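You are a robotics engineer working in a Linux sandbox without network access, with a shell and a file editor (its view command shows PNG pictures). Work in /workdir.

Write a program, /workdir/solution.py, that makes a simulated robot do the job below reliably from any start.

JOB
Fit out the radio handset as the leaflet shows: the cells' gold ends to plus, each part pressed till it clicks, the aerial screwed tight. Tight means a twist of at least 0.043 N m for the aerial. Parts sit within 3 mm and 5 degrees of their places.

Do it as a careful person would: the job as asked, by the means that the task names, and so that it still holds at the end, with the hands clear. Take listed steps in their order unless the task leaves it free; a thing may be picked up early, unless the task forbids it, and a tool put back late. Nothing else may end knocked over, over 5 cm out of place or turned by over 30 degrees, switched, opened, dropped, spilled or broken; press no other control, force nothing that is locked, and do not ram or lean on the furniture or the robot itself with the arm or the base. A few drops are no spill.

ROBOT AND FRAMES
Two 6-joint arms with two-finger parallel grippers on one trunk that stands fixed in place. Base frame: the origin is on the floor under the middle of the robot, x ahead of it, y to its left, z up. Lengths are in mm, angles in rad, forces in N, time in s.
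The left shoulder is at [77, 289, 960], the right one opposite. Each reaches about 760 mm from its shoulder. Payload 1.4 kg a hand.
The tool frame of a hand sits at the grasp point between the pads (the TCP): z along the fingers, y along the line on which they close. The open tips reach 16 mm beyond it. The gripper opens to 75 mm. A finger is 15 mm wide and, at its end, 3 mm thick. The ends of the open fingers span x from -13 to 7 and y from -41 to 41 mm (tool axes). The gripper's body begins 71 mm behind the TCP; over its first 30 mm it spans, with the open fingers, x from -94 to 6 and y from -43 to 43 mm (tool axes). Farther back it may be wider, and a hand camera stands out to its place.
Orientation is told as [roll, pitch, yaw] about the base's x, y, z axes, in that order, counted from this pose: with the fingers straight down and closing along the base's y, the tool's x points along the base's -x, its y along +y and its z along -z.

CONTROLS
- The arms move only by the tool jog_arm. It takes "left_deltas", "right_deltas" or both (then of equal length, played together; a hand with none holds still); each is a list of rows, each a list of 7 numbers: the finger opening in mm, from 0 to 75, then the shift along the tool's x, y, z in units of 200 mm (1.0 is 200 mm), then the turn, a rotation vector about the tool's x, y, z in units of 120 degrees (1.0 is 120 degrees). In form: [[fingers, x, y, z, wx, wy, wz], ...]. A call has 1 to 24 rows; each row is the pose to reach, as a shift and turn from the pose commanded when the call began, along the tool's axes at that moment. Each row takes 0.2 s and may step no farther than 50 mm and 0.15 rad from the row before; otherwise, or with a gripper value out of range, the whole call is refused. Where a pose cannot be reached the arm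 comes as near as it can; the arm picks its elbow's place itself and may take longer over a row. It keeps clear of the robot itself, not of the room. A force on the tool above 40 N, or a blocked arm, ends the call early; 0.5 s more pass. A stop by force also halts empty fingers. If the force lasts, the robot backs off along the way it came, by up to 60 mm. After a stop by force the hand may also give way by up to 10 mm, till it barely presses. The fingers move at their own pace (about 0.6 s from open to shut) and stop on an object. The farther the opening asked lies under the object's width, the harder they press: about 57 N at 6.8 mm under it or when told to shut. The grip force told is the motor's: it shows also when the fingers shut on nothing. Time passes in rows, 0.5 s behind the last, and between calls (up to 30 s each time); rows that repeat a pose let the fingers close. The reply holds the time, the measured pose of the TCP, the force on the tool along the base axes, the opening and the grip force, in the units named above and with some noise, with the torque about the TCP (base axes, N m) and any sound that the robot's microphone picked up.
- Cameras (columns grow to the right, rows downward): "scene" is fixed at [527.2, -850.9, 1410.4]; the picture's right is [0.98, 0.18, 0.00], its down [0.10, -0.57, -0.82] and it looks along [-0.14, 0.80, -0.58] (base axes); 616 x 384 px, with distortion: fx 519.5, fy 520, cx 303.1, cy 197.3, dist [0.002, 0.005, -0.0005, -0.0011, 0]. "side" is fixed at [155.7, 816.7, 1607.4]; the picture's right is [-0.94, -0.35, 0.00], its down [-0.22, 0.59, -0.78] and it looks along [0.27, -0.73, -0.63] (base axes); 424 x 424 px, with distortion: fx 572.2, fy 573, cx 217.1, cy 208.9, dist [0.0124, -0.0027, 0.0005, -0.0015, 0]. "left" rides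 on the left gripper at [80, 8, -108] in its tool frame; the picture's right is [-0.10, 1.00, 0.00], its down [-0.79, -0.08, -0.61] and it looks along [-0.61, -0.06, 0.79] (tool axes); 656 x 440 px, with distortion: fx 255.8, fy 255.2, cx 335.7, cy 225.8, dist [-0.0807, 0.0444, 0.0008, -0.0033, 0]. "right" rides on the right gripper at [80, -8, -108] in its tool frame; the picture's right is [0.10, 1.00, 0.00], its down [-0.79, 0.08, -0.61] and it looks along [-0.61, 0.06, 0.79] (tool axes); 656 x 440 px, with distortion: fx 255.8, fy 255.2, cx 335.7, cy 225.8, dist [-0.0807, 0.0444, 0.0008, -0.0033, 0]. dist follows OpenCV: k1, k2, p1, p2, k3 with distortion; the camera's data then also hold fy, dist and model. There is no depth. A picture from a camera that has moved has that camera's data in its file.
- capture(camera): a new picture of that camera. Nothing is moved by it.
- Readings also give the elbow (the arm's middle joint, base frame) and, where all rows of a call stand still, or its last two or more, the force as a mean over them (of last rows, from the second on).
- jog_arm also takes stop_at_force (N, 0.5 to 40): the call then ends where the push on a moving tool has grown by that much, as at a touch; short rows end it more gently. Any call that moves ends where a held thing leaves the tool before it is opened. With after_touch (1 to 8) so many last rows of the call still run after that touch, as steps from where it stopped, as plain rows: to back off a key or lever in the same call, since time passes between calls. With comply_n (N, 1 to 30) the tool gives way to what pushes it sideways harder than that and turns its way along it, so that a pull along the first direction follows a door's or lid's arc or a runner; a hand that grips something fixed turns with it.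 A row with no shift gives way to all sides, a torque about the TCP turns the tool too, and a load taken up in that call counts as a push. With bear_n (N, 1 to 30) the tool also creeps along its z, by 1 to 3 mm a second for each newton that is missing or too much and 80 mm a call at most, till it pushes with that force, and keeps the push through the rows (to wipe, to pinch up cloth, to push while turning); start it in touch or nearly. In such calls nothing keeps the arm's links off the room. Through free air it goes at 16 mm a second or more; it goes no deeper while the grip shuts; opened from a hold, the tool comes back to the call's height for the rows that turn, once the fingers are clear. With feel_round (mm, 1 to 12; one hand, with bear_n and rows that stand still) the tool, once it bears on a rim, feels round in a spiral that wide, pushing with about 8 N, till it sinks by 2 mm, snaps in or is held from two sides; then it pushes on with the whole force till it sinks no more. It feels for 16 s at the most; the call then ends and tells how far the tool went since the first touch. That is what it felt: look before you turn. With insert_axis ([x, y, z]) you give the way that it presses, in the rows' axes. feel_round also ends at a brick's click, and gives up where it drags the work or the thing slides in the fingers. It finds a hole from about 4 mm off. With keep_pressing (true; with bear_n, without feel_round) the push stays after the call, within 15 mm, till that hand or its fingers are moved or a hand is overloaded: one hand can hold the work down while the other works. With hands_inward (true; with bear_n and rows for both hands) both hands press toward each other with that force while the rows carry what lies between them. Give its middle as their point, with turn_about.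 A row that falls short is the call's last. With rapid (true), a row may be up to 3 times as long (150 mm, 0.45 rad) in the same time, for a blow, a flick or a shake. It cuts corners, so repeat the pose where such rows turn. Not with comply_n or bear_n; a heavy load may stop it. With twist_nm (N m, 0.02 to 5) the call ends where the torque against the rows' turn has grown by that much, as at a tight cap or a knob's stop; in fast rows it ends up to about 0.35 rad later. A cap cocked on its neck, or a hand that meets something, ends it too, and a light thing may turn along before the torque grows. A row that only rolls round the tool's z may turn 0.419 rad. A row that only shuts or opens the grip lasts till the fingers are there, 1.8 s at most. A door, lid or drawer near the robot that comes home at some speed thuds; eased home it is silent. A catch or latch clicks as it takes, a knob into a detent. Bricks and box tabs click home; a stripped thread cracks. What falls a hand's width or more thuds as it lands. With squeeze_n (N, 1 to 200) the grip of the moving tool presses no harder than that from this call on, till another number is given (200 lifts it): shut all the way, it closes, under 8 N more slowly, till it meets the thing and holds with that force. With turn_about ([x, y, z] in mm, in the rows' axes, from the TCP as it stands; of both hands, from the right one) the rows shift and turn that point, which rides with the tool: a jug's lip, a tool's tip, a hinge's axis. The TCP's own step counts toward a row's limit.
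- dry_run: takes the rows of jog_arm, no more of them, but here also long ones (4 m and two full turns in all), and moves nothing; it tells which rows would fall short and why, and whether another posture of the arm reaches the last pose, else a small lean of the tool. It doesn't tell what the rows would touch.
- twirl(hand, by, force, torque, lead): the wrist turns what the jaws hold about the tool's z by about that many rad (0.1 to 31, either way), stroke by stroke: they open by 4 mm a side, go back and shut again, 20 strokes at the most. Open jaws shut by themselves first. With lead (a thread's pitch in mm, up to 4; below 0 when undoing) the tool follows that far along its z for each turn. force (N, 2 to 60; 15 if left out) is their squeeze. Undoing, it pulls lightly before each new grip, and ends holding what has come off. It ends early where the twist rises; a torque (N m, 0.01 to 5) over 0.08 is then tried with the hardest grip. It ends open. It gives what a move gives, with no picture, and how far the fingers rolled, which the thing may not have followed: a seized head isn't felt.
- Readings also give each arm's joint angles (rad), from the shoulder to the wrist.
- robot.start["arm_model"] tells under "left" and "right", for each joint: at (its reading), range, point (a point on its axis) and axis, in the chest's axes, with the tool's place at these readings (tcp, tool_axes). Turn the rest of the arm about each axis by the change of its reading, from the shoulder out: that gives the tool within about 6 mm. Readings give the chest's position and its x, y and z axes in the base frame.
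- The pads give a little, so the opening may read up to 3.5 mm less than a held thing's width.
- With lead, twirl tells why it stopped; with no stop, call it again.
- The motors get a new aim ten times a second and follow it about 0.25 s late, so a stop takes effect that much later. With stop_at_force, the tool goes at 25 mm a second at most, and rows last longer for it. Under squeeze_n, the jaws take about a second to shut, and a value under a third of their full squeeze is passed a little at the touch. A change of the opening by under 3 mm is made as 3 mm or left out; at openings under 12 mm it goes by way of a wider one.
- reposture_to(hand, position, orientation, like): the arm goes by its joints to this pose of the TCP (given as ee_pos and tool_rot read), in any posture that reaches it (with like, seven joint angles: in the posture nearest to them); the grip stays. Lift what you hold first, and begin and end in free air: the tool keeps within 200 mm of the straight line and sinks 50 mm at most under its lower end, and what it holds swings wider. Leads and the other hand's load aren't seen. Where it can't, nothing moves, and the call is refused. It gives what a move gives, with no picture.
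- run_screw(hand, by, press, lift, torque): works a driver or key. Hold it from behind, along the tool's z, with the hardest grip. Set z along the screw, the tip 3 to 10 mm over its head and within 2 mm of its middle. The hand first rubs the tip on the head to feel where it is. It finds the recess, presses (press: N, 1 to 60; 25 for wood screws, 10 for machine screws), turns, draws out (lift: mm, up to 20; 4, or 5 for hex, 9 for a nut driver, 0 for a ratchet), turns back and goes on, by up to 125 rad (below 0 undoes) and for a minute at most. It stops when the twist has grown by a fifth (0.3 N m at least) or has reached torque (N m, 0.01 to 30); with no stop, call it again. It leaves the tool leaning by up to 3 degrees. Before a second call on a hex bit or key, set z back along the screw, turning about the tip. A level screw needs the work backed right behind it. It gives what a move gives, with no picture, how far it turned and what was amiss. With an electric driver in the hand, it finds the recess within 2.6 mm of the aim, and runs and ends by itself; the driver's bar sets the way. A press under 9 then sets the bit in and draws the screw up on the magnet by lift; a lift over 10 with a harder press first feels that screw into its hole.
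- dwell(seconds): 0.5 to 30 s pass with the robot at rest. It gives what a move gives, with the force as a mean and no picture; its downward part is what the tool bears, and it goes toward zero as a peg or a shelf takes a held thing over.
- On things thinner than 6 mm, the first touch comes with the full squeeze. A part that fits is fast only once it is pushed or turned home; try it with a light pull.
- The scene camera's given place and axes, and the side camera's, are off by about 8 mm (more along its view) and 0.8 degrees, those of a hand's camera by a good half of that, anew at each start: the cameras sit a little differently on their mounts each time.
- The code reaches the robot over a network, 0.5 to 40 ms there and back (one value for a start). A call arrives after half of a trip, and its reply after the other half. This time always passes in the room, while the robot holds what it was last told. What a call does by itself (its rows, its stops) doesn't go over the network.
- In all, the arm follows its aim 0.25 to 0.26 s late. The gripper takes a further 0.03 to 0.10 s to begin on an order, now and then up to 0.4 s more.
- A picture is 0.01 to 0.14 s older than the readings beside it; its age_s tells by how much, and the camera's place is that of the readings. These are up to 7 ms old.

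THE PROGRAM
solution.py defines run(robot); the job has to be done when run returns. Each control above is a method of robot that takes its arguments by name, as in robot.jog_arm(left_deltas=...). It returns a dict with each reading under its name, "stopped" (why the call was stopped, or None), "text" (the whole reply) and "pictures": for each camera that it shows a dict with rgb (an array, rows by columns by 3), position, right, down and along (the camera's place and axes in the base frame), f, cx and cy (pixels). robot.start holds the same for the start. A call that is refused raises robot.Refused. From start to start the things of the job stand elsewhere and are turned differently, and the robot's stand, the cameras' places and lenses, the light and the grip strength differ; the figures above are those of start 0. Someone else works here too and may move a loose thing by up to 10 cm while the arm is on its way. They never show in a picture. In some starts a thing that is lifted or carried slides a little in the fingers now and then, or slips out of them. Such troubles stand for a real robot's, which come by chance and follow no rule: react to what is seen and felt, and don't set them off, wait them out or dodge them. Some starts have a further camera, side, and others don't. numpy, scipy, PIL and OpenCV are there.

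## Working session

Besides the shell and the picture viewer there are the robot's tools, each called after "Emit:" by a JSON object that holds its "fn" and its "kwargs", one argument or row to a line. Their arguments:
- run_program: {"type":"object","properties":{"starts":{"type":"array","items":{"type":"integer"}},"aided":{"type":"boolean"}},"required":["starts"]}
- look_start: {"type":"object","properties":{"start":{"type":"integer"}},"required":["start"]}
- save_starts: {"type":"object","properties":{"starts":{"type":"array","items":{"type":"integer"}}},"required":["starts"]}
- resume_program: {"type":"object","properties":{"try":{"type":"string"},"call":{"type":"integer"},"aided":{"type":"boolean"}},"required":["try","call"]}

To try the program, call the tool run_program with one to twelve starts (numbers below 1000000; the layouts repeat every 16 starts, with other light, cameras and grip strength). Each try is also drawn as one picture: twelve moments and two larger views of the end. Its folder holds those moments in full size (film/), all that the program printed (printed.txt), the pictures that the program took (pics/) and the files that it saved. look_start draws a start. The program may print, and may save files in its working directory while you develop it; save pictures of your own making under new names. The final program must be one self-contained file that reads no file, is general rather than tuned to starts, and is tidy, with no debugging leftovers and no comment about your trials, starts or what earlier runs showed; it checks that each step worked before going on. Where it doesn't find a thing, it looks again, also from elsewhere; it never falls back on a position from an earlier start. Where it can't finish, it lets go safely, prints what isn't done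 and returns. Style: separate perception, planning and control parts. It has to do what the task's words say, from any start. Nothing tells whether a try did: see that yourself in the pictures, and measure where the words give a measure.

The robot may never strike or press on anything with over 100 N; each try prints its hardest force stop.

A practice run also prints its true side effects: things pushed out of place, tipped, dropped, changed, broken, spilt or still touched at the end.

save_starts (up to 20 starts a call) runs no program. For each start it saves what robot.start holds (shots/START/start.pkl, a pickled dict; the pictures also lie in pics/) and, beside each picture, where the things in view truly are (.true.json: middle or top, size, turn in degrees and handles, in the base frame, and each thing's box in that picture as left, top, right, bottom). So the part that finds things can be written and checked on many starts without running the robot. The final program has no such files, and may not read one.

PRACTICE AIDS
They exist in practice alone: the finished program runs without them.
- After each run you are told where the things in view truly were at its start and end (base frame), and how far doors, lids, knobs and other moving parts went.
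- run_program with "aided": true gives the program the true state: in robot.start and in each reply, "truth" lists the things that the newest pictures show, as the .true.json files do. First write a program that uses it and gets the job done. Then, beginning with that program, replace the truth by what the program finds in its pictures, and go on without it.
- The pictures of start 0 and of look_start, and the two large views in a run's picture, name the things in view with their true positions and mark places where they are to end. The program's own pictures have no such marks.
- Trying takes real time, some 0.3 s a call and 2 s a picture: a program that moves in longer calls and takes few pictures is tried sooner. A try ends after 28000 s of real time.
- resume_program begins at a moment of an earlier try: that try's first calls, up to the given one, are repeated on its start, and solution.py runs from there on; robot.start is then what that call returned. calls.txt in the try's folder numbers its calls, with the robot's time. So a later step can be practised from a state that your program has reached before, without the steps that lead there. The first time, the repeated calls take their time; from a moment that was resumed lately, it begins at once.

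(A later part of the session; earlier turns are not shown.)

```bash
cd /workdir && cat src/25_calibration.py src/30_survey.py src/40_arm.py exp/survey.py tools/mk.sh tools/lib.py tools/sv0.py
```

```text
# ======================================================================================
# Perception: where the hands truly are
# ======================================================================================

BACKLASH = np.array([3.4, 1.0, 0.3, 0.8, 1.8, 1.1]) / 1000
WRIST_SAG = 0.009
# the end of the finger on the tool's +y side, with y counted from its pad
FINGER_END = np.array([[6.1, 0.1, 15.3], [6.1, 2.9, 15.3], [-4.9, 0.1, 15.3], [-18.5, 0.1, 0.0],
                       [7.0, 0.1, -13.0], [7.0, 7.2, -13.0]])


class ArmModel:
    """Turns an arm's motor angles into the true poses of its tool and camera."""

    def __init__(self, side, mount):
        self.side, self.told_mount = side, mount
        self.errors = np.zeros(12)

    @property
    def mount(self):
        return self.told_mount @ twist(self.errors[6:])

    @staticmethod
    def bending(q, drive):
        """How far the links lie from their motors, which last drove them in these directions."""
        sag = WRIST_SAG * np.sin(q[..., 1:4].sum(-1, keepdims=True)) * np.eye(6)[3]
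        return sag - BACKLASH * drive

    def joints(self, motors, drive):
        return motors + self.errors[:6] + self.bending(motors, drive)

    def motors(self, joints, drive=0.0):
        return joints - self.errors[:6] - self.bending(joints, drive)


Sighting = collections.namedtuple("Sighting", "motors drive camera information")


def weigher(information, sigmas):
    """Matrix that scales an error to standard deviations, given further independent noise."""
    return np.linalg.cholesky(np.linalg.inv(np.linalg.inv(information + 1e-6 * np.eye(6))
                                            + np.diag(np.square(sigmas)))).T


def measure_mount(view, mount, opening):
    """The camera's pose in the tool frame by the finger ends in a view, and the information on it."""
    finger = FINGER_END + (0, opening / 2, 0)
    view.pose = np.eye(4)
    tool, met, information = fit_outline([view], [("black", finger), ("black", finger * (1, -1, 1))],
                                         inverse(mount), spread([5] * 3, [0.01] * 3), 8)
    return (tool, information) if met > 0.4 else None


def calibrate(models, sightings, fingers):
    """Fits the arms' errors to their views of the handset and of their own fingers.

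    Returns the handset's pose and the median misfit in standard deviations."""
    data = {}
    for side, seen in sightings.items():
        motors, drive, cameras, information = (np.array(column) for column in zip(*seen))
        data[side] = (motors + ArmModel.bending(motors, drive), cameras,
                      np.array([weigher(i, [0.3] * 3 + [0.001] * 3) for i in information]))
    rough = np.concatenate([forward(side, q + models[side].errors[:6]) @ models[side].mount @ inverse(cameras)
                            for side, (q, cameras, _) in data.items()])
    rough = pose(position=np.median(rough[:, :3, 3], 0)) @ turn(Z, np.angle(np.exp(1j * heading_of(rough)).sum()))

    def handset(xs):
        return rough @ pose(position=xs[..., :3]) @ turn(Z, xs[..., 3])

    def residuals(xs):
        out = []
        for index, (side, (q, cameras, weights)) in enumerate(data.items()):
            errors = xs[:, 4 + 12 * index:16 + 12 * index]
            mount = models[side].told_mount @ twist(errors[:, 6:])
            model = forward(side, q + errors[:, None, :6]) @ mount[:, None]
            misfit = untwist(inverse(handset(xs)[:, None] @ cameras) @ model)
            out.append((weights @ misfit[..., None]).reshape(len(xs), -1))
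            if fingers.get(side):
                tool, information = fingers[side]
                misfit = untwist(inverse(pose(position=tool[:3, 3])) @ inverse(mount) @ inverse(pose(tool[:3, :3])))
                out.append(misfit @ weigher(information, [0.15] * 3 + [0.003] * 3).T)
        return np.hstack(out)

    sigmas = [50, 50, 50, 0.2] + [0.025, 0.012, 0.012, 0.05, 0.05, 0.06, 4, 4, 4, 0.007, 0.007, 0.007] * len(data)
    x, _, errors = robust_fit(residuals, np.zeros(len(sigmas)), np.array(sigmas) * 1e-4, spread(sigmas), rounds=10)
    for index, side in enumerate(data):
        models[side].errors = x[4 + 12 * index:16 + 12 * index]
    return handset(x), np.median(np.abs(errors))


def place_handset(view, camera, information, rough):
    """The pose of the flat-lying handset in the frame of a view, from the camera's pose toward it."""
    weights = weigher(information, [0.02] * 3 + [1e-4] * 3)

    def residuals(xs):
        return untwist(inverse(rough @ twist(xs) @ camera) @ view.pose) @ weights.T

    prior = spread([30, 30, 1.5, 0.004, 0.004, 0.2])
    first = untwist(inverse(rough) @ view.pose @ inverse(camera))
    return rough @ twist(robust_fit(residuals, first, [0.01] * 3 + [1e-4] * 3, prior, rounds=5)[0])


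# ======================================================================================
# Planning: where to look from
# ======================================================================================

LEVERS = np.array([450.0, 450.0, 380.0, 260.0, 240.0, 220.0])  # mm that the hand sweeps for each rad


def hand_pose(position, heading=0.0, lean=0.0, bank=0.0):
    """Tool pose with the camera behind a heading and the fingers leaning toward it from straight down."""
    return pose(position=position) @ turn(Z, heading) @ turn(Y, -lean) @ turn(X, bank) @ pose(FINGERS_DOWN)


def park_pose(side):
    return hand_pose((320.0, 310.0 * SIDES[side], 1085.0), lean=0.55)


def survey_poses(side):
    """High poses that together show the table in front of an arm."""
    sign = SIDES[side]
    return [hand_pose((x, sign * y, z), sign * heading, lean) for x, y, z, heading, lean in (
        (400, 190, 1010, 0.0, 0.6), (385, 170, 975, 0.0, 0.25), (310, 150, 965, 0.0, 0.0),
        (310, 20, 965, -0.2, 0.1), (385, 30, 975, -0.2, 0.3), (405, 60, 990, -0.2, 0.55))]


def calibration_postures(model, handset, count, rng):
    """Postures as unlike each other as may be that show the whole handset from a safe height."""
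    tries = 6000
    places = handset[:3, 3] + rng.uniform((-170, -150, 175), (15, 150, 240), (tries, 3))
    poses = hand_pose(places, rng.uniform(-np.pi, np.pi, tries), rng.uniform(-0.5, 0.7, tries),
                      rng.uniform(-0.45, 0.45, tries))
    q, cameras = backward(model.side, poses), poses @ model.mount
    seen = apply(inverse(cameras) @ handset, block((-75, 75), (-40, 45), (FACE,)))
    slopes = seen[..., :2] / seen[..., 2:]
    good = ((joint_room(q) > 0.15) & (np.abs(slopes[..., 0]).max(1) < 1.0) & (slopes[..., 1].min(1) > -0.8)
            & (slopes[..., 1].max(1) < -0.08) & (cameras[:, 2, 3] > handset[2, 3] + 210)
            & (cameras[:, 0, 3] < handset[0, 3] + 40) & (SIDES[model.side] * places[:, 1] > -130))
    distance = np.linalg.norm(cameras[:, :3, 3] - handset[:3, 3], axis=1)
    q = q[good][np.argsort(distance[good])[:150]]
    if len(q) == 0:
        return q
    marks, chosen = np.column_stack([q[:, 0], q[:, 1:4].sum(1), q[:, 4], q[:, 5] / 2]), [0]
    while len(chosen) < min(count, len(q)):
        chosen.append(np.linalg.norm(marks[:, None] - marks[chosen], axis=-1).min(1).argmax())
    return q[chosen][np.argsort(q[chosen, 5])]


# ======================================================================================
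# Control: one arm
# ======================================================================================

FRICTION = np.array([9.0, 28.0, 18.0, 16.0, 15.0, 13.0]) / 1000    # how far a moving joint trails its aim
STIFFNESS = np.array([80.0, 80.0, 80.0, 10.0, 10.0, 10.0]) * 1000  # N mm per rad
RUN_UP = np.array([14.0, 25.0, 22.0, 25.0, 28.0, 25.0]) / 1000     # joint travel that makes a stroke repeatable
WIDE_OPEN = 75.0


class Trouble(Exception):
    """A step did not go as it should."""


class Arm:
    """An arm with its gripper and camera. It is aimed joint by joint, ahead of its friction."""

    def __init__(self, robot, side):
        self.robot, self.side, self.opening = robot, side, WIDE_OPEN
        self.clicks, self.whites, self.stroke_bias = 0, [], np.zeros((2, 6))
        self._read(robot.start)
        self.aim, self.drive, self.aim_known = self.motors, np.zeros(6), False
        picture = robot.start["pictures"].get(side) or robot.capture(camera=side)["pictures"][side]
        self.model = ArmModel(side, inverse(forward(side, self.motors)) @ View(picture).pose)

    def _read(self, reply):
        side, self.reply = self.side, reply
        rotation = Rotation.from_euler("xyz", reply[side + "_tool_rot"]).as_matrix() @ FINGERS_DOWN
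        self.motors = backward(side, pose(rotation, reply[side + "_ee_pos"]))
        self.width = reply[side + "_width"]
        self.force = np.array(reply.get(side + "_mean force", reply[side + "_force"]), float)
        self.clicks += "click" in reply.get("text", "")

    @property
    def joints(self):
        return self.model.joints(self.motors, self.drive)

    @property
    def tool(self):
        return forward(self.side, self.joints)

    def reach(self, T):
        """Joint angles for a true tool pose."""
        q = backward(self.side, T)
        if np.min(joint_room(self.model.motors(q))) < 0.01:
            raise Trouble("a pose is out of reach")
        return q

    def look(self):
        picture = self.robot.capture(camera=self.side)["pictures"][self.side]
        self.whites.append(white_of(picture))
        view = View(picture, np.median(self.whites, 0))
        view.pose = self.tool @ self.model.mount
        return view

    def regain_aim(self):
        """After a stop the robot's aim is no longer known: sets it anew where the tool is."""
        T = forward(self.side, self.motors)
        angles = Rotation.from_matrix(T[:3, :3] @ FINGERS_DOWN).as_euler("xyz")
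        self.aim = self.motors
        try:
            self._read(self.robot.reposture_to(hand=self.side, position=T[:3, 3].tolist(), orientation=angles.tolist(),
                                               like=np.insert(self.motors, 2, 0.0).tolist()))
            self.aim_known = True
        except self.robot.Refused:
            self.aim_known = False

    def play(self, aims, opening=None, **options):
        """Sends motor aims as rows, with further rows between those that lie far apart."""
        self.opening = self.opening if opening is None else float(np.clip(opening, 0, WIDE_OPEN))
        way = [self.aim]
        for aim in aims:
            step = jacobian(self.side, (aim + way[-1]) / 2) @ (aim - way[-1])
            count = int(max(np.linalg.norm(step[:3]) / 38, np.linalg.norm(step[3:]) / 0.12)) + 1
            way += list(np.linspace(way[-1], aim, count + 1)[1:])
        for first in range(1, len(way), 24):
            part, before = np.array(way[first:first + 24]), self.motors
            deltas = untwist(inverse(forward(self.side, self.aim)) @ forward(self.side, part))
            rows = np.insert(deltas / np.repeat([200, np.radians(120)], 3), 0, self.opening, axis=1)
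            self._read(self.robot.jog_arm(**{self.side + "_deltas": rows.tolist()}, **options))
            self.aim = part[-1]
            moved = np.abs(self.motors - before) > 0.004
            self.drive = np.where(moved | (len(part) > 5), np.tanh((self.aim - self.motors) / 0.003), self.drive)
            if self.reply["stopped"] or any("out of reach" in key for key in self.reply):
                self.aim, self.aim_known = self.motors, False
                raise Trouble("the %s arm stopped: %s" % (self.side, self.reply["stopped"] or "out of reach"))

    def follow(self, path, opening=None, step=30.0):
        """Moves through joint angles, at most step mm a row and slower toward the end."""
        if not self.aim_known:
            self.regain_aim()
        path = np.vstack([self.joints, path])
        run = np.append(0, np.cumsum(np.linalg.norm(np.diff(path, axis=0) * LEVERS, axis=1) + 1e-6))
        share = np.linspace(0, 1, int(1.4 * run[-1] / step) + 4)
        at = run[-1] * (1 - (1 - share) ** 1.4)
        way = np.stack([np.interp(at, run, column) for column in path.T], -1)
        drive = np.tanh(np.diff(way, axis=0) / np.diff(at)[:, None] * run[-1] / 0.004)
        aims = self.model.motors(way[1:], drive) + 0.85 * FRICTION * drive
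        self.play([*aims, aims[-1]], opening)

    def glide(self, T, opening=None, step=15.0):
        """Moves the tool along a straight line."""
        self.follow(self.reach(blend(self.tool, T, np.linspace(0, 1, 9)[1:])), opening, step)

    def grip(self, opening, **options):
        self.play([self.aim] * 3, opening, **options)


import pickle,time
def setup(robot):
    arms={s:Arm(robot,s) for s in SIDES}; rng=np.random.default_rng(0)
    for s,a in arms.items(): a.follow([a.reach(park_pose(s))])
    shots={s:[] for s in SIDES}; seen={s:[] for s in SIDES}; rough=[]
    def shoot(a):
        v=a.look(); shots[a.side].append((v,a.motors,a.drive)); f=find_handset(v)
        if f: seen[a.side].append(Sighting(a.motors,a.drive,*f)); rough.append(v.pose@inverse(f[0]))
    for s,a in arms.items():
        for T in survey_poses(s): a.follow([a.reach(T)]); shoot(a)
        a.follow([a.reach(park_pose(s))])
    print({s:len(x) for s,x in seen.items()})
    H,m=calibrate({s:a.model for s,a in arms.items()},{s:x for s,x in seen.items() if x},{}); print(H[:3,3],m)
    fingers={}
    for s,a in arms.items():
        a.follow([a.reach(survey_poses(s)[1])])
        for q in calibration_postures(a.model,H,8,rng):
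            a.follow([q]); shoot(a)
        a.follow([a.reach(survey_poses(s)[1]),a.reach(park_pose(s))])
        v=View.__new__(View); v.__dict__.update(shots[s][0][0].__dict__); v.__dict__.pop('hsv',None); v._masks={}
        v.rgb=np.percentile([x[0].rgb for x in shots[s]],70,axis=0).astype(np.float32)
        fingers[s]=measure_mount(v,a.model.told_mount,a.width)
    H,m=calibrate({s:a.model for s,a in arms.items()},seen,{}); print({s:len(x) for s,x in seen.items()},H[:3,3],m,[a.model.mount[:3,3] for a in arms.values()])
    H,m=calibrate({s:a.model for s,a in arms.items()},seen,fingers); print(H[:3,3],m,[a.model.mount[:3,3] for a in arms.values()],[inverse(f[0])[:3,3] for f in fingers.values() if f])
    for s,a in arms.items():
        for v,q,d in shots[s]: v.pose=forward(s,a.model.joints(q,d))@a.model.mount
    return arms,H,shots,seen
def run(robot):
    np.set_printoptions(precision=2,suppress=True,linewidth=190)
    arms,H,shots,seen=setup(robot)
    pickle.dump(dict(H=H,models={s:(a.model.told_mount,a.model.errors,a.whites) for s,a in arms.items()},seen={s:[tuple(x) for x in seen[s]] for s in seen},
       shots={s:[(dict(focal=v.focal,centre=v.centre,dist=v.dist,pose=v.pose,rgb=v.rgb.astype(np.float16)),q,d) for v,q,d in shots[s]] for s in shots}),open('survey.pkl','wb'))
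#!/bin/bash
# usage: mk.sh [extra files...]  -> solution.py
cd /workdir; cat src/[0-9]*.py "$@" > solution.py; python3 -m py_compile solution.py && wc -l solution.py
import glob,sys,pickle,json,time
for f in sorted(glob.glob('/workdir/src/[0-9]*.py')): exec(compile(open(f).read(),f,'exec'))
sys.path.insert(0,'/workdir/tools')
from ld import start,truth,sv
np.set_printoptions(precision=2,suppress=True,linewidth=190)
exec(open('/workdir/tools/lib.py').read())
def mkview(d):
    v=View.__new__(View); v.__dict__.update(d); v.rgb=v.rgb.astype(np.float32); v.grey=v.rgb.mean(-1); v._masks={}
    if 'hidden' not in d: v.hidden=np.zeros(v.grey.shape,np.uint8)
    return v
def u8(rgb): return (np.clip(rgb/1.25,0,1)**.8*255).astype(np.uint8)
def survey(i):
    d=pickle.load(open(sorted(glob.glob(f'/workdir/runs/*_start{i}/survey.pkl'))[-1],'rb'))
    d['views']={s:[mkview(x[0]) for x in d['shots'][s]] for s in SIDES}; return d
def montage(ims,n,s=1,name='a'):
    ims=[cv2.resize(m,None,fx=s,fy=s,interpolation=cv2.INTER_AREA if s<1 else cv2.INTER_CUBIC) for m in ims]; ims+=[ims[0]*0]*(-len(ims)%n)
    sv(name,np.vstack([np.hstack(ims[k:k+n]) for k in range(0,len(ims),n)]))
```

```bash
cd /workdir && sed -i 's/def follow(self, path, opening=None, step=30.0)/def follow(self, path, opening=None, step=45.0)/' src/40_arm.py && tools/mk.sh exp/survey.py && cat tools/ld.py && cat shots/1/pics/*scene.true.json | head -80
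```

```text
771 solution.py
import pickle, json, numpy as np, cv2, glob
def start(i): return pickle.load(open(f'/workdir/shots/{i}/start.pkl','rb'))
def truth(i):
    out={}
    for f in sorted(glob.glob(f'/workdir/shots/{i}/pics/*.true.json')):
        for t in json.load(open(f))['things']:
            out[(t['name'],tuple(t['centre']))]=t
    return list(out.values())
def sv(name,rgb,s=1):
    if s!=1: rgb=cv2.resize(rgb,None,fx=s,fy=s,interpolation=cv2.INTER_CUBIC)
    cv2.imwrite('/workdir/tmp/'+name+'.png',rgb[...,::-1])
{"time_s": 0.0, "things": [{"name": "radio handset", "centre": [522.0, 122.0, 767.0], "size": [170.0, 112.0, 54.0], "yaw": -148.0, "tilt": 0, "foot_top_z": [740.0, 794.0], "box": [206, 219, 293, 311]}, {"name": "green cell", "centre": [470.0, -12.0, 752.0], "size": [50.0, 14.0, 14.0], "yaw": -93.0, "tilt": 13, "foot_top_z": [740.0, 765.0], "box": [234, 196, 250, 217]}, {"name": "green cell", "centre": [447.0, -125.0, 747.0], "size": [50.0, 14.0, 14.0], "yaw": 16.0, "tilt": 0, "foot_top_z": [740.0, 754.0], "box": [219, 162, 238, 179]}, {"name": "cell cover", "centre": [352.0, 49.0, 752.0], "size": [65.0, 54.0, 23.0], "yaw": 43.0, "tilt": 0, "foot_top_z": [740.0, 763.0], "box": [287, 185, 317, 218]}, {"name": "crystal", "centre": [346.0, 222.0, 744.0], "size": [16.0, 8.0, 24.0], "yaw": -102.0, "tilt": 90, "foot_top_z": [740.0, 748.0], "box": [344, 252, 358, 264]}, {"name": "red stick knob", "centre": [389.0, 289.0, 750.0], "size": [18.0, 18.0, 20.0], "yaw": 104.0, "tilt": 0, "foot_top_z": [740.0, 760.0], "box": [351, 287, 360, 299]}, {"name": "blue stick knob", "centre": [544.0, 309.0, 750.0], "size": [18.0, 18.0, 20.0], "yaw": 7.0, "tilt": 0, "foot_top_z": [740.0, 760.0], "box": [288, 341, 299, 353]}, {"name": "aerial", "centre": [492.0, -62.0, 798.0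], "size": [15.0, 15.0, 100.0], "yaw": -90.0, "tilt": 0, "foot_top_z": [748.0, 848.0], "box": [215, 167, 226, 200]}, {"name": "yellow two-by-two sloped brick", "centre": [405.0, -315.0, 752.0], "size": [32.0, 32.0, 23.0], "yaw": 87.0, "tilt": 0, "foot_top_z": [740.0, 763.0], "box": [199, 109, 216, 126]}, {"name": "toy wheel", "centre": [485.0, -411.0, 754.0], "moves": "turns", "axis": [1.0, 0.0, 0.0], "pivot": [485.0, -411.0, 754.0], "now": 0.0, "shut_open": [0.0, 360.0], "box": [159, 101, 168, 113]}, {"name": "red two-by-two sloped brick", "centre": [480.0, -315.0, 752.0], "size": [32.0, 32.0, 23.0], "yaw": 92.0, "tilt": 0, "foot_top_z": [740.0, 763.0], "box": [172, 119, 190, 137]}, {"name": "black two-by-two sloped brick", "centre": [405.0, -225.0, 752.0], "size": [32.0, 32.0, 23.0], "yaw": 94.0, "tilt": 0, "foot_top_z": [740.0, 763.0], "box": [214, 129, 233, 146]}, {"name": "toy wheel", "centre": [485.0, -509.0, 754.0], "moves": "turns", "axis": [1.0, 0.0, 0.0], "pivot": [485.0, -509.0, 754.0], "now": 0.0, "shut_open": [0.0, 360.0], "box": [145, 81, 154, 92]}, {"name": "dark grey wheeled base", "centre": [525.0, -460.0, 758.0], "size": [128.0, 90.0, 36.0], "yaw": -90.0, "tilt": 0, "foot_top_z": [740.0, 776.0], "box": [121, 80, 162, 119]}, {"name": "black two-by-two sloped brick", "centre": [480.0, -225.0, 752.0], "size": [32.0, 32.0, 23.0], "yaw": 97.0, "tilt": 0, "foot_top_z": [740.0, 763.0], "box": [187, 141, 205, 160]}, {"name": "toy wheel", "centre": [565.0, -411.0, 754.0], "moves": "turns", "axis": [1.0, 0.0, 0.0], "pivot": [565.0, -411.0, 754.0], "now": 0.0, "shut_open": [0.0, 360.0], "box": [130, 113, 140, 124]}]}
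```

Emit:
{"fn": "run_program", "kwargs": {
  "starts": [0,1,3,4,5,6,7]
}}

```text
start 0: the program ran to its end; ended at 140 s after 71 calls; force stops 0; side effects: none; picture: runs/013_start0/film.png
truly, at the start (base frame, mm): radio handset middle [512.0, -40.0, 767.0], turned -15.0 degrees; green cell middle [528.0, -178.0, 747.0], turned 19.0 degrees; green cell middle [544.0, -258.0, 747.0], turned -81.0 degrees; cell cover middle [456.0, 128.0, 752.0], turned 62.0 degrees; crystal middle [372.0, -50.0, 744.0], turned 130.0 degrees; red stick knob middle [329.0, 32.0, 750.0], turned 69.0 degrees; blue stick knob middle [362.0, 156.0, 750.0], turned 93.0 degrees; aerial middle [482.0, -198.0, 798.0], turned -77.0 degrees; yellow two-by-two sloped brick middle [405.0, -465.0, 752.0], turned 87.0 degrees; black two-by-two sloped brick middle [405.0, -375.0, 752.0], turned 94.0 degrees; red two-by-two sloped brick middle [480.0, -465.0, 752.0], turned 92.0 degrees; toy wheel middle [485.0, -561.0, 754.0], turned to 0.0 degrees (shut 0.0, open 360.0); black two-by-two sloped brick middle [480.0, -375.0, 752.0], turned 97.0 degrees; dark grey wheeled base middle [525.0, -610.0, 758.0], turned -90.0 degrees; grey two-by-four building plate middle [555.0, -465.0, 745.0], turned -82.0 degrees; toy wheel middle [565.0, -561.0, 754.0], turned to 0.0 degrees (shut 0.0, open 360.0)
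truly, at the end (base frame, mm): radio handset middle [512.0, -40.0, 767.0], turned -15.0 degrees; green cell middle [528.0, -178.0, 747.0], turned 19.0 degrees; green cell middle [544.0, -258.0, 747.0], turned -81.0 degrees; cell cover middle [456.0, 128.0, 752.0], turned 62.0 degrees; crystal middle [372.0, -50.0, 744.0], turned 130.0 degrees; red stick knob middle [329.0, 32.0, 750.0], turned 69.0 degrees; blue stick knob middle [362.0, 156.0, 750.0], turned 93.0 degrees; aerial middle [482.0, -198.0, 798.0], turned -77.0 degrees; black two-by-two sloped brick middle [405.0, -375.0, 752.0], turned 94.0 degrees; cell holder middle [431.0, -210.0, 750.0], turned -77.0 degrees; yellow two-by-two sloped brick middle [405.0, -465.0, 752.0], turned 87.0 degrees; black two-by-two sloped brick middle [480.0, -375.0, 752.0], turned 97.0 degrees; red two-by-two sloped brick middle [480.0, -465.0, 752.0], turned 92.0 degrees; red two-by-two sloped brick middle [555.0, -375.0, 752.0], turned -90.0 degrees
truly, parts that move: toy wheel turns from 0 (shut) to 360 (open) degrees: 0 at the start, 0 to 0 on the way, 0 at the end; toy wheel turns from 0 (shut) to 360 (open) degrees: 0 at the start, 0 to 0 on the way, 0 at the end
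{'left': 0, 'right': 5}
[516.51 -40.93 736.56] 0.5480464884558756
{'left': 6, 'right': 11} [522.21 -42.77 739.7 ] 0.5639327719433682 [array([  78.84,   11.94, -110.52]), array([  78.91,   -6.02, -105.74])]
[522.53 -43.04 739.81] 0.49156180155126517 [array([  78.77,   12.63, -110.04]), array([  78.58,   -6.46, -105.61])] [array([  78.78,   11.37, -110.25]), array([  78.12,   -5.99, -105.93])]

start 1: the program ran to its end; ended at 137 s after 71 calls; force stops 0; side effects: none; picture: runs/013_start1/film.png
truly, at the start (base frame, mm): radio handset middle [522.0, 122.0, 767.0], turned -148.0 degrees; green cell middle [470.0, -12.0, 752.0], turned -93.0 degrees; green cell middle [447.0, -125.0, 747.0], turned 16.0 degrees; cell cover middle [352.0, 49.0, 752.0], turned 43.0 degrees; crystal middle [346.0, 222.0, 744.0], turned -102.0 degrees; red stick knob middle [389.0, 289.0, 750.0], turned 104.0 degrees; blue stick knob middle [544.0, 309.0, 750.0], turned 7.0 degrees; aerial middle [492.0, -62.0, 798.0], turned -90.0 degrees; yellow two-by-two sloped brick middle [405.0, -315.0, 752.0], turned 87.0 degrees; toy wheel middle [485.0, -411.0, 754.0], turned to 0.0 degrees (shut 0.0, open 360.0); red two-by-two sloped brick middle [480.0, -315.0, 752.0], turned 92.0 degrees; black two-by-two sloped brick middle [405.0, -225.0, 752.0], turned 94.0 degrees; toy wheel middle [485.0, -509.0, 754.0], turned to 0.0 degrees (shut 0.0, open 360.0); dark grey wheeled base middle [525.0, -460.0, 758.0], turned -90.0 degrees; black two-by-two sloped brick middle [480.0, -225.0, 752.0], turned 97.0 degrees; toy wheel middle [565.0, -411.0, 754.0], turned to 0.0 degrees (shut 0.0, open 360.0)
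truly, at the end (base frame, mm): radio handset middle [522.0, 122.0, 767.0], turned -148.0 degrees; green cell middle [470.0, -12.0, 752.0], turned -93.0 degrees; green cell middle [447.0, -125.0, 747.0], turned 16.0 degrees; cell cover middle [352.0, 49.0, 752.0], turned 43.0 degrees; crystal middle [346.0, 222.0, 744.0], turned -102.0 degrees; red stick knob middle [389.0, 289.0, 750.0], turned 104.0 degrees; blue stick knob middle [544.0, 309.0, 750.0], turned 7.0 degrees; aerial middle [492.0, -62.0, 798.0], turned -90.0 degrees; yellow two-by-two sloped brick middle [405.0, -315.0, 752.0], turned 87.0 degrees; black two-by-two sloped brick middle [405.0, -225.0, 752.0], turned 94.0 degrees; red two-by-two sloped brick middle [480.0, -315.0, 752.0], turned 92.0 degrees; black two-by-two sloped brick middle [480.0, -225.0, 752.0], turned 97.0 degrees; toy wheel middle [485.0, -411.0, 754.0], turned to 0.0 degrees (shut 0.0, open 360.0); dark grey wheeled base middle [525.0, -460.0, 758.0], turned -90.0 degrees; grey two-by-four building plate middle [555.0, -315.0, 745.0], turned -82.0 degrees; red two-by-two sloped brick middle [555.0, -225.0, 752.0], turned -90.0 degrees
truly, parts that move: toy wheel turns from 0 (shut) to 360 (open) degrees: 0 at the start, 0 to 0 on the way, 0 at the end; toy wheel turns from 0 (shut) to 360 (open) degrees: 0 at the start, 0 to 0 on the way, 0 at the end; toy wheel turns from 0 (shut) to 360 (open) degrees: 0 at the start, 0 to 0 on the way, 0 at the end; toy wheel turns from 0 (shut) to 360 (open) degrees: 0 at the start, 0 to 0 on the way, 0 at the end
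{'left': 5, 'right': 0}
[513.89 124.75 736.89] 0.3185611604336192
{'left': 11, 'right': 5} [518.02 130.81 740.14] 0.5525467166617586 [array([  79.24,    8.21, -111.27]), array([  77.62,   -5.79, -108.88])]
[518.87 131.96 739.89] 0.4943611943901241 [array([  78.44,    8.47, -111.11]), array([  78.04,   -6.62, -107.34])] [array([  78.2 ,    8.38, -111.04]), array([  78.47,   -6.25, -107.02])]

start 3: the program ran to its end; ended at 141 s after 71 calls; force stops 0; side effects: none; picture: runs/013_start3/film.png
truly, at the start (base frame, mm): radio handset middle [481.0, 114.0, 767.0], turned 8.0 degrees; green cell middle [631.0, -17.0, 747.0], turned 33.0 degrees; green cell middle [500.0, -134.0, 747.0], turned -143.0 degrees; cell cover middle [609.0, 294.0, 752.0], turned 11.0 degrees; crystal middle [394.0, 237.0, 744.0], turned 71.0 degrees; red stick knob middle [559.0, 220.0, 750.0], turned 79.0 degrees; blue stick knob middle [655.0, 172.0, 750.0], turned 148.0 degrees; aerial middle [523.0, -34.0, 798.0], turned -77.0 degrees; cell holder middle [472.0, -45.0, 750.0], turned -77.0 degrees; black two-by-two sloped brick middle [455.0, -225.0, 752.0], turned 94.0 degrees; black two-by-two sloped brick middle [530.0, -225.0, 752.0], turned 97.0 degrees; yellow two-by-two sloped brick middle [455.0, -315.0, 752.0], turned 87.0 degrees; red two-by-two sloped brick middle [530.0, -315.0, 752.0], turned 92.0 degrees; red two-by-two sloped brick middle [605.0, -225.0, 752.0], turned -90.0 degrees; grey two-by-four building plate middle [605.0, -315.0, 745.0], turned -82.0 degrees; toy wheel middle [535.0, -411.0, 754.0], turned to 0.0 degrees (shut 0.0, open 360.0)
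truly, at the end (base frame, mm): radio handset middle [481.0, 114.0, 767.0], turned 8.0 degrees; green cell middle [631.0, -17.0, 747.0], turned 33.0 degrees; green cell middle [500.0, -134.0, 747.0], turned -143.0 degrees; cell cover middle [609.0, 294.0, 752.0], turned 11.0 degrees; crystal middle [394.0, 237.0, 744.0], turned 71.0 degrees; red stick knob middle [559.0, 220.0, 750.0], turned 79.0 degrees; blue stick knob middle [655.0, 172.0, 750.0], turned 148.0 degrees; aerial middle [523.0, -34.0, 798.0], turned -77.0 degrees; yellow two-by-two sloped brick middle [455.0, -315.0, 752.0], turned 87.0 degrees; black two-by-two sloped brick middle [455.0, -225.0, 752.0], turned 94.0 degrees; red two-by-two sloped brick middle [530.0, -315.0, 752.0], turned 92.0 degrees; black two-by-two sloped brick middle [530.0, -225.0, 752.0], turned 97.0 degrees; toy wheel middle [535.0, -411.0, 754.0], turned to 0.0 degrees (shut 0.0, open 360.0); dark grey wheeled base middle [575.0, -460.0, 758.0], turned -90.0 degrees
truly, parts that move: toy wheel turns from 0 (shut) to 360 (open) degrees: 0 at the start, 0 to 0 on the way, 0 at the end; toy wheel turns from 0 (shut) to 360 (open) degrees: 0 at the start, 0 to 0 on the way, 0 at the end; toy wheel turns from 0 (shut) to 360 (open) degrees: 0 at the start, 0 to 0 on the way, 0 at the end
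{'left': 5, 'right': 3}
[486.17 111.44 739.74] 0.4840514215490761
{'left': 13, 'right': 9} [486.54 108.32 737.89] 0.7409924712421895 [array([  83.45,    4.31, -107.18]), array([  84.05,   -7.4 , -105.31])]
[487.48 109.32 738.23] 0.7022158841362223 [array([  82.54,    3.18, -106.95]), array([  82.84,   -8.7 , -103.82])] [array([  82.06,    2.7 , -107.15]), array([  82.62,   -7.99, -103.75])]

start 4: the program ran to its end; ended at 144 s after 72 calls; force stops 0; side effects: none; picture: runs/013_start4/film.png
truly, at the start (base frame, mm): radio handset middle [479.0, -11.0, 767.0], turned 2.0 degrees; green cell middle [612.0, -224.0, 747.0], turned 29.0 degrees; green cell middle [464.0, -132.0, 747.0], turned -8.0 degrees; cell cover middle [570.0, 140.0, 752.0], turned 147.0 degrees; crystal middle [433.0, 95.0, 744.0], turned 85.0 degrees; red stick knob middle [495.0, 205.0, 750.0], turned 173.0 degrees; blue stick knob middle [660.0, 227.0, 750.0], turned -169.0 degrees; aerial middle [527.0, -192.0, 798.0], turned -97.0 degrees; cell holder middle [475.0, -186.0, 750.0], turned -97.0 degrees; black two-by-two sloped brick middle [455.0, -325.0, 752.0], turned 94.0 degrees; black two-by-two sloped brick middle [530.0, -325.0, 752.0], turned 97.0 degrees; yellow two-by-two sloped brick middle [455.0, -415.0, 752.0], turned 87.0 degrees; red two-by-two sloped brick middle [605.0, -325.0, 752.0], turned -90.0 degrees; red two-by-two sloped brick middle [530.0, -415.0, 752.0], turned 92.0 degrees
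truly, at the end (base frame, mm): radio handset middle [479.0, -11.0, 767.0], turned 2.0 degrees; green cell middle [612.0, -224.0, 747.0], turned 29.0 degrees; green cell middle [464.0, -132.0, 747.0], turned -8.0 degrees; cell cover middle [570.0, 140.0, 752.0], turned 147.0 degrees; crystal middle [433.0, 95.0, 744.0], turned 85.0 degrees; red stick knob middle [495.0, 205.0, 750.0], turned 173.0 degrees; blue stick knob middle [660.0, 227.0, 750.0], turned -169.0 degrees; aerial middle [527.0, -192.0, 798.0], turned -97.0 degrees; black two-by-two sloped brick middle [455.0, -325.0, 752.0], turned 94.0 degrees; yellow two-by-two sloped brick middle [455.0, -415.0, 752.0], turned 87.0 degrees; black two-by-two sloped brick middle [530.0, -325.0, 752.0], turned 97.0 degrees; cell holder middle [475.0, -186.0, 750.0], turned -97.0 degrees; red two-by-two sloped brick middle [530.0, -415.0, 752.0], turned 92.0 degrees; red two-by-two sloped brick middle [605.0, -325.0, 752.0], turned -90.0 degrees; toy wheel middle [535.0, -511.0, 754.0], turned to 0.0 degrees (shut 0.0, open 360.0)
truly, parts that move: toy wheel turns from 0 (shut) to 360 (open) degrees: 0 at the start, 0 to 0 on the way, 0 at the end
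{'left': 4, 'right': 4}
[466.41  -2.88 739.1 ] 0.5239396475956706
{'left': 11, 'right': 11} [466.32  -5.58 740.06] 0.630475932083459 [array([  79.76,    6.12, -107.91]), array([  85.8 ,   -4.95, -109.59])]
[466.29  -5.34 741.59] 0.6317095053929069 [array([  78.76,    6.11, -108.33]), array([  84.89,   -4.52, -109.99])] [array([  78.95,    5.91, -108.11]), array([  84.53,   -4.51, -110.2 ])]

start 5: the program ran to its end; ended at 140 s after 71 calls; force stops 0; side effects: none; picture: runs/013_start5/film.png
truly, at the start (base frame, mm): radio handset middle [522.0, -74.0, 767.0], turned 138.0 degrees; green cell middle [580.0, -223.0, 747.0], turned 60.0 degrees; green cell middle [495.0, 74.0, 747.0], turned 86.0 degrees; cell cover middle [351.0, -141.0, 752.0], turned -96.0 degrees; crystal middle [367.0, 20.0, 744.0], turned -94.0 degrees; red stick knob middle [351.0, -52.0, 750.0], turned 26.0 degrees; blue stick knob middle [434.0, 84.0, 750.0], turned 114.0 degrees; aerial middle [497.0, -245.0, 798.0], turned -76.0 degrees; cell holder middle [446.0, -258.0, 750.0], turned -76.0 degrees; black two-by-two sloped brick middle [405.0, -425.0, 752.0], turned 94.0 degrees; black two-by-two sloped brick middle [480.0, -425.0, 752.0], turned 97.0 degrees; red two-by-two sloped brick middle [555.0, -425.0, 752.0], turned -90.0 degrees; leaflet middle [740.0, -111.0, 873.0], turned -91.0 degrees
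truly, at the end (base frame, mm): radio handset middle [522.0, -74.0, 767.0], turned 138.0 degrees; green cell middle [580.0, -223.0, 747.0], turned 60.0 degrees; green cell middle [495.0, 74.0, 747.0], turned 86.0 degrees; cell cover middle [351.0, -141.0, 752.0], turned -96.0 degrees; crystal middle [367.0, 20.0, 744.0], turned -94.0 degrees; red stick knob middle [351.0, -52.0, 750.0], turned 26.0 degrees; blue stick knob middle [434.0, 84.0, 750.0], turned 114.0 degrees; aerial middle [497.0, -245.0, 798.0], turned -76.0 degrees; black two-by-two sloped brick middle [405.0, -425.0, 752.0], turned 94.0 degrees; cell holder middle [446.0, -258.0, 750.0], turned -76.0 degrees; black two-by-two sloped brick middle [480.0, -425.0, 752.0], turned 97.0 degrees; yellow two-by-two sloped brick middle [405.0, -515.0, 752.0], turned 87.0 degrees; red two-by-two sloped brick middle [480.0, -515.0, 752.0], turned 92.0 degrees; red two-by-two sloped brick middle [555.0, -425.0, 752.0], turned -90.0 degrees
{'left': 0, 'right': 5}
[520.17 -70.82 736.51] 0.5251683326919389
{'left': 5, 'right': 12} [521.53 -71.95 740.2 ] 0.6606985895972444 [array([  76.29,    9.17, -110.33]), array([  75.54,  -13.62, -106.55])]
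[523.32 -73.24 738.37] 0.5769796751095395 [array([  77.21,    9.65, -108.14]), array([  75.54,  -13.71, -105.36])] [array([  77.11,    8.94, -108.26]), array([  75.19,  -13.16, -104.19])]

start 6: the program ran to its end; ended at 141 s after 71 calls; force stops 0; side effects: none; picture: runs/013_start6/film.png
truly, at the start (base frame, mm): radio handset middle [530.0, 129.0, 767.0], turned 90.0 degrees; green cell middle [696.0, -34.0, 747.0], turned -13.0 degrees; green cell middle [519.0, -234.0, 747.0], turned 137.0 degrees; cell cover middle [680.0, 84.0, 752.0], turned 71.0 degrees; crystal middle [442.0, 65.0, 744.0], turned -10.0 degrees; red stick knob middle [435.0, 198.0, 750.0], turned 172.0 degrees; blue stick knob middle [491.0, -165.0, 750.0], turned 108.0 degrees; aerial middle [591.0, -49.0, 798.0], turned -81.0 degrees; cell holder middle [539.0, -57.0, 750.0], turned -81.0 degrees; black two-by-two sloped brick middle [505.0, -325.0, 752.0], turned 94.0 degrees; black two-by-two sloped brick middle [580.0, -325.0, 752.0], turned 97.0 degrees; yellow two-by-two sloped brick middle [505.0, -415.0, 752.0], turned 87.0 degrees
truly, at the end (base frame, mm): radio handset middle [530.0, 129.0, 767.0], turned 90.0 degrees; green cell middle [696.0, -34.0, 747.0], turned -13.0 degrees; green cell middle [519.0, -234.0, 747.0], turned 137.0 degrees; cell cover middle [680.0, 84.0, 752.0], turned 71.0 degrees; crystal middle [442.0, 65.0, 744.0], turned -10.0 degrees; red stick knob middle [435.0, 198.0, 750.0], turned 172.0 degrees; blue stick knob middle [491.0, -165.0, 750.0], turned 108.0 degrees; aerial middle [591.0, -49.0, 798.0], turned -81.0 degrees; black two-by-two sloped brick middle [505.0, -325.0, 752.0], turned 94.0 degrees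; yellow two-by-two sloped brick middle [505.0, -415.0, 752.0], turned 87.0 degrees; black two-by-two sloped brick middle [580.0, -325.0, 752.0], turned 97.0 degrees; red two-by-two sloped brick middle [580.0, -415.0, 752.0], turned 92.0 degrees
truly, parts that move: toy wheel turns from 0 (shut) to 360 (open) degrees: 0 at the start, 0 to 0 on the way, 0 at the end
{'left': 6, 'right': 4}
[522.21 142.21 740.64] 0.40570013086060064
{'left': 13, 'right': 11} [523.16 144.8  738.59] 0.5286184371988147 [array([  82.79,    5.9 , -111.9 ]), array([  83.93,   -7.78, -107.74])]
[524.21 145.38 737.06] 0.5415442364097711 [array([  82.97,    4.8 , -111.03]), array([  84.03,   -8.11, -105.72])] [array([  83.2 ,    4.38, -110.73]), array([  84.21,   -7.2 , -105.25])]

start 7: the program ran to its end; ended at 143 s after 70 calls; force stops 0; side effects: none; picture: runs/013_start7/film.png
truly, at the start (base frame, mm): radio handset middle [473.0, 34.0, 767.0], turned -89.0 degrees; green cell middle [571.0, -97.0, 747.0], turned 107.0 degrees; green cell middle [590.0, -185.0, 747.0], turned 145.0 degrees; cell cover middle [594.0, 117.0, 752.0], turned -159.0 degrees; crystal middle [519.0, 188.0, 744.0], turned -29.0 degrees; red stick knob middle [392.0, 255.0, 750.0], turned -147.0 degrees; blue stick knob middle [430.0, 161.0, 750.0], turned -45.0 degrees; aerial middle [525.0, -133.0, 798.0], turned -90.0 degrees; yellow two-by-two sloped brick middle [455.0, -365.0, 752.0], turned 87.0 degrees; black two-by-two sloped brick middle [455.0, -275.0, 752.0], turned 94.0 degrees; toy wheel middle [535.0, -461.0, 754.0], turned to 0.0 degrees (shut 0.0, open 360.0); red two-by-two sloped brick middle [530.0, -365.0, 752.0], turned 92.0 degrees; toy wheel middle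 [535.0, -559.0, 754.0], turned to 0.0 degrees (shut 0.0, open 360.0); dark grey wheeled base middle [575.0, -510.0, 758.0], turned -90.0 degrees; black two-by-two sloped brick middle [530.0, -275.0, 752.0], turned 97.0 degrees; black two-by-four brick middle [530.0, -655.0, 752.0], turned -96.0 degrees
truly, at the end (base frame, mm): radio handset middle [473.0, 34.0, 767.0], turned -89.0 degrees; green cell middle [571.0, -97.0, 747.0], turned 107.0 degrees; green cell middle [590.0, -185.0, 747.0], turned 145.0 degrees; cell cover middle [594.0, 117.0, 752.0], turned -159.0 degrees; crystal middle [519.0, 188.0, 744.0], turned -29.0 degrees; red stick knob middle [392.0, 255.0, 750.0], turned -147.0 degrees; blue stick knob middle [430.0, 161.0, 750.0], turned -45.0 degrees; aerial middle [525.0, -133.0, 798.0], turned -90.0 degrees; black two-by-two sloped brick middle [455.0, -275.0, 752.0], turned 94.0 degrees; yellow two-by-two sloped brick middle [455.0, -365.0, 752.0], turned 87.0 degrees; black two-by-two sloped brick middle [530.0, -275.0, 752.0], turned 97.0 degrees; red two-by-two sloped brick middle [530.0, -365.0, 752.0], turned 92.0 degrees; cell holder middle [473.0, -133.0, 750.0], turned -90.0 degrees; toy wheel middle [535.0, -461.0, 754.0], turned to 0.0 degrees (shut 0.0, open 360.0); red two-by-two sloped brick middle [605.0, -275.0, 752.0], turned -90.0 degrees
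truly, parts that move: toy wheel turns from 0 (shut) to 360 (open) degrees: 0 at the start, 0 to 0 on the way, 0 at the end; toy wheel turns from 0 (shut) to 360 (open) degrees: 0 at the start, 0 to 0 on the way, 0 at the end; toy wheel turns from 0 (shut) to 360 (open) degrees: 0 at the start, 0 to 0 on the way, 0 at the end
{'left': 6, 'right': 5}
[472.06  38.8  740.3 ] 0.7632876631845167
{'left': 12, 'right': 11} [471.14  39.2  738.98] 0.7694659543758315 [array([  82.35,    3.85, -107.3 ]), array([  84.35,   -4.99, -113.71])]
[471.64  39.76 739.2 ] 0.7020034600869334 [array([  80.94,    3.95, -107.27]), array([  84.12,   -4.55, -112.67])] [array([  80.17,    3.59, -107.63]), array([  83.38,   -4.34, -112.98])]
```

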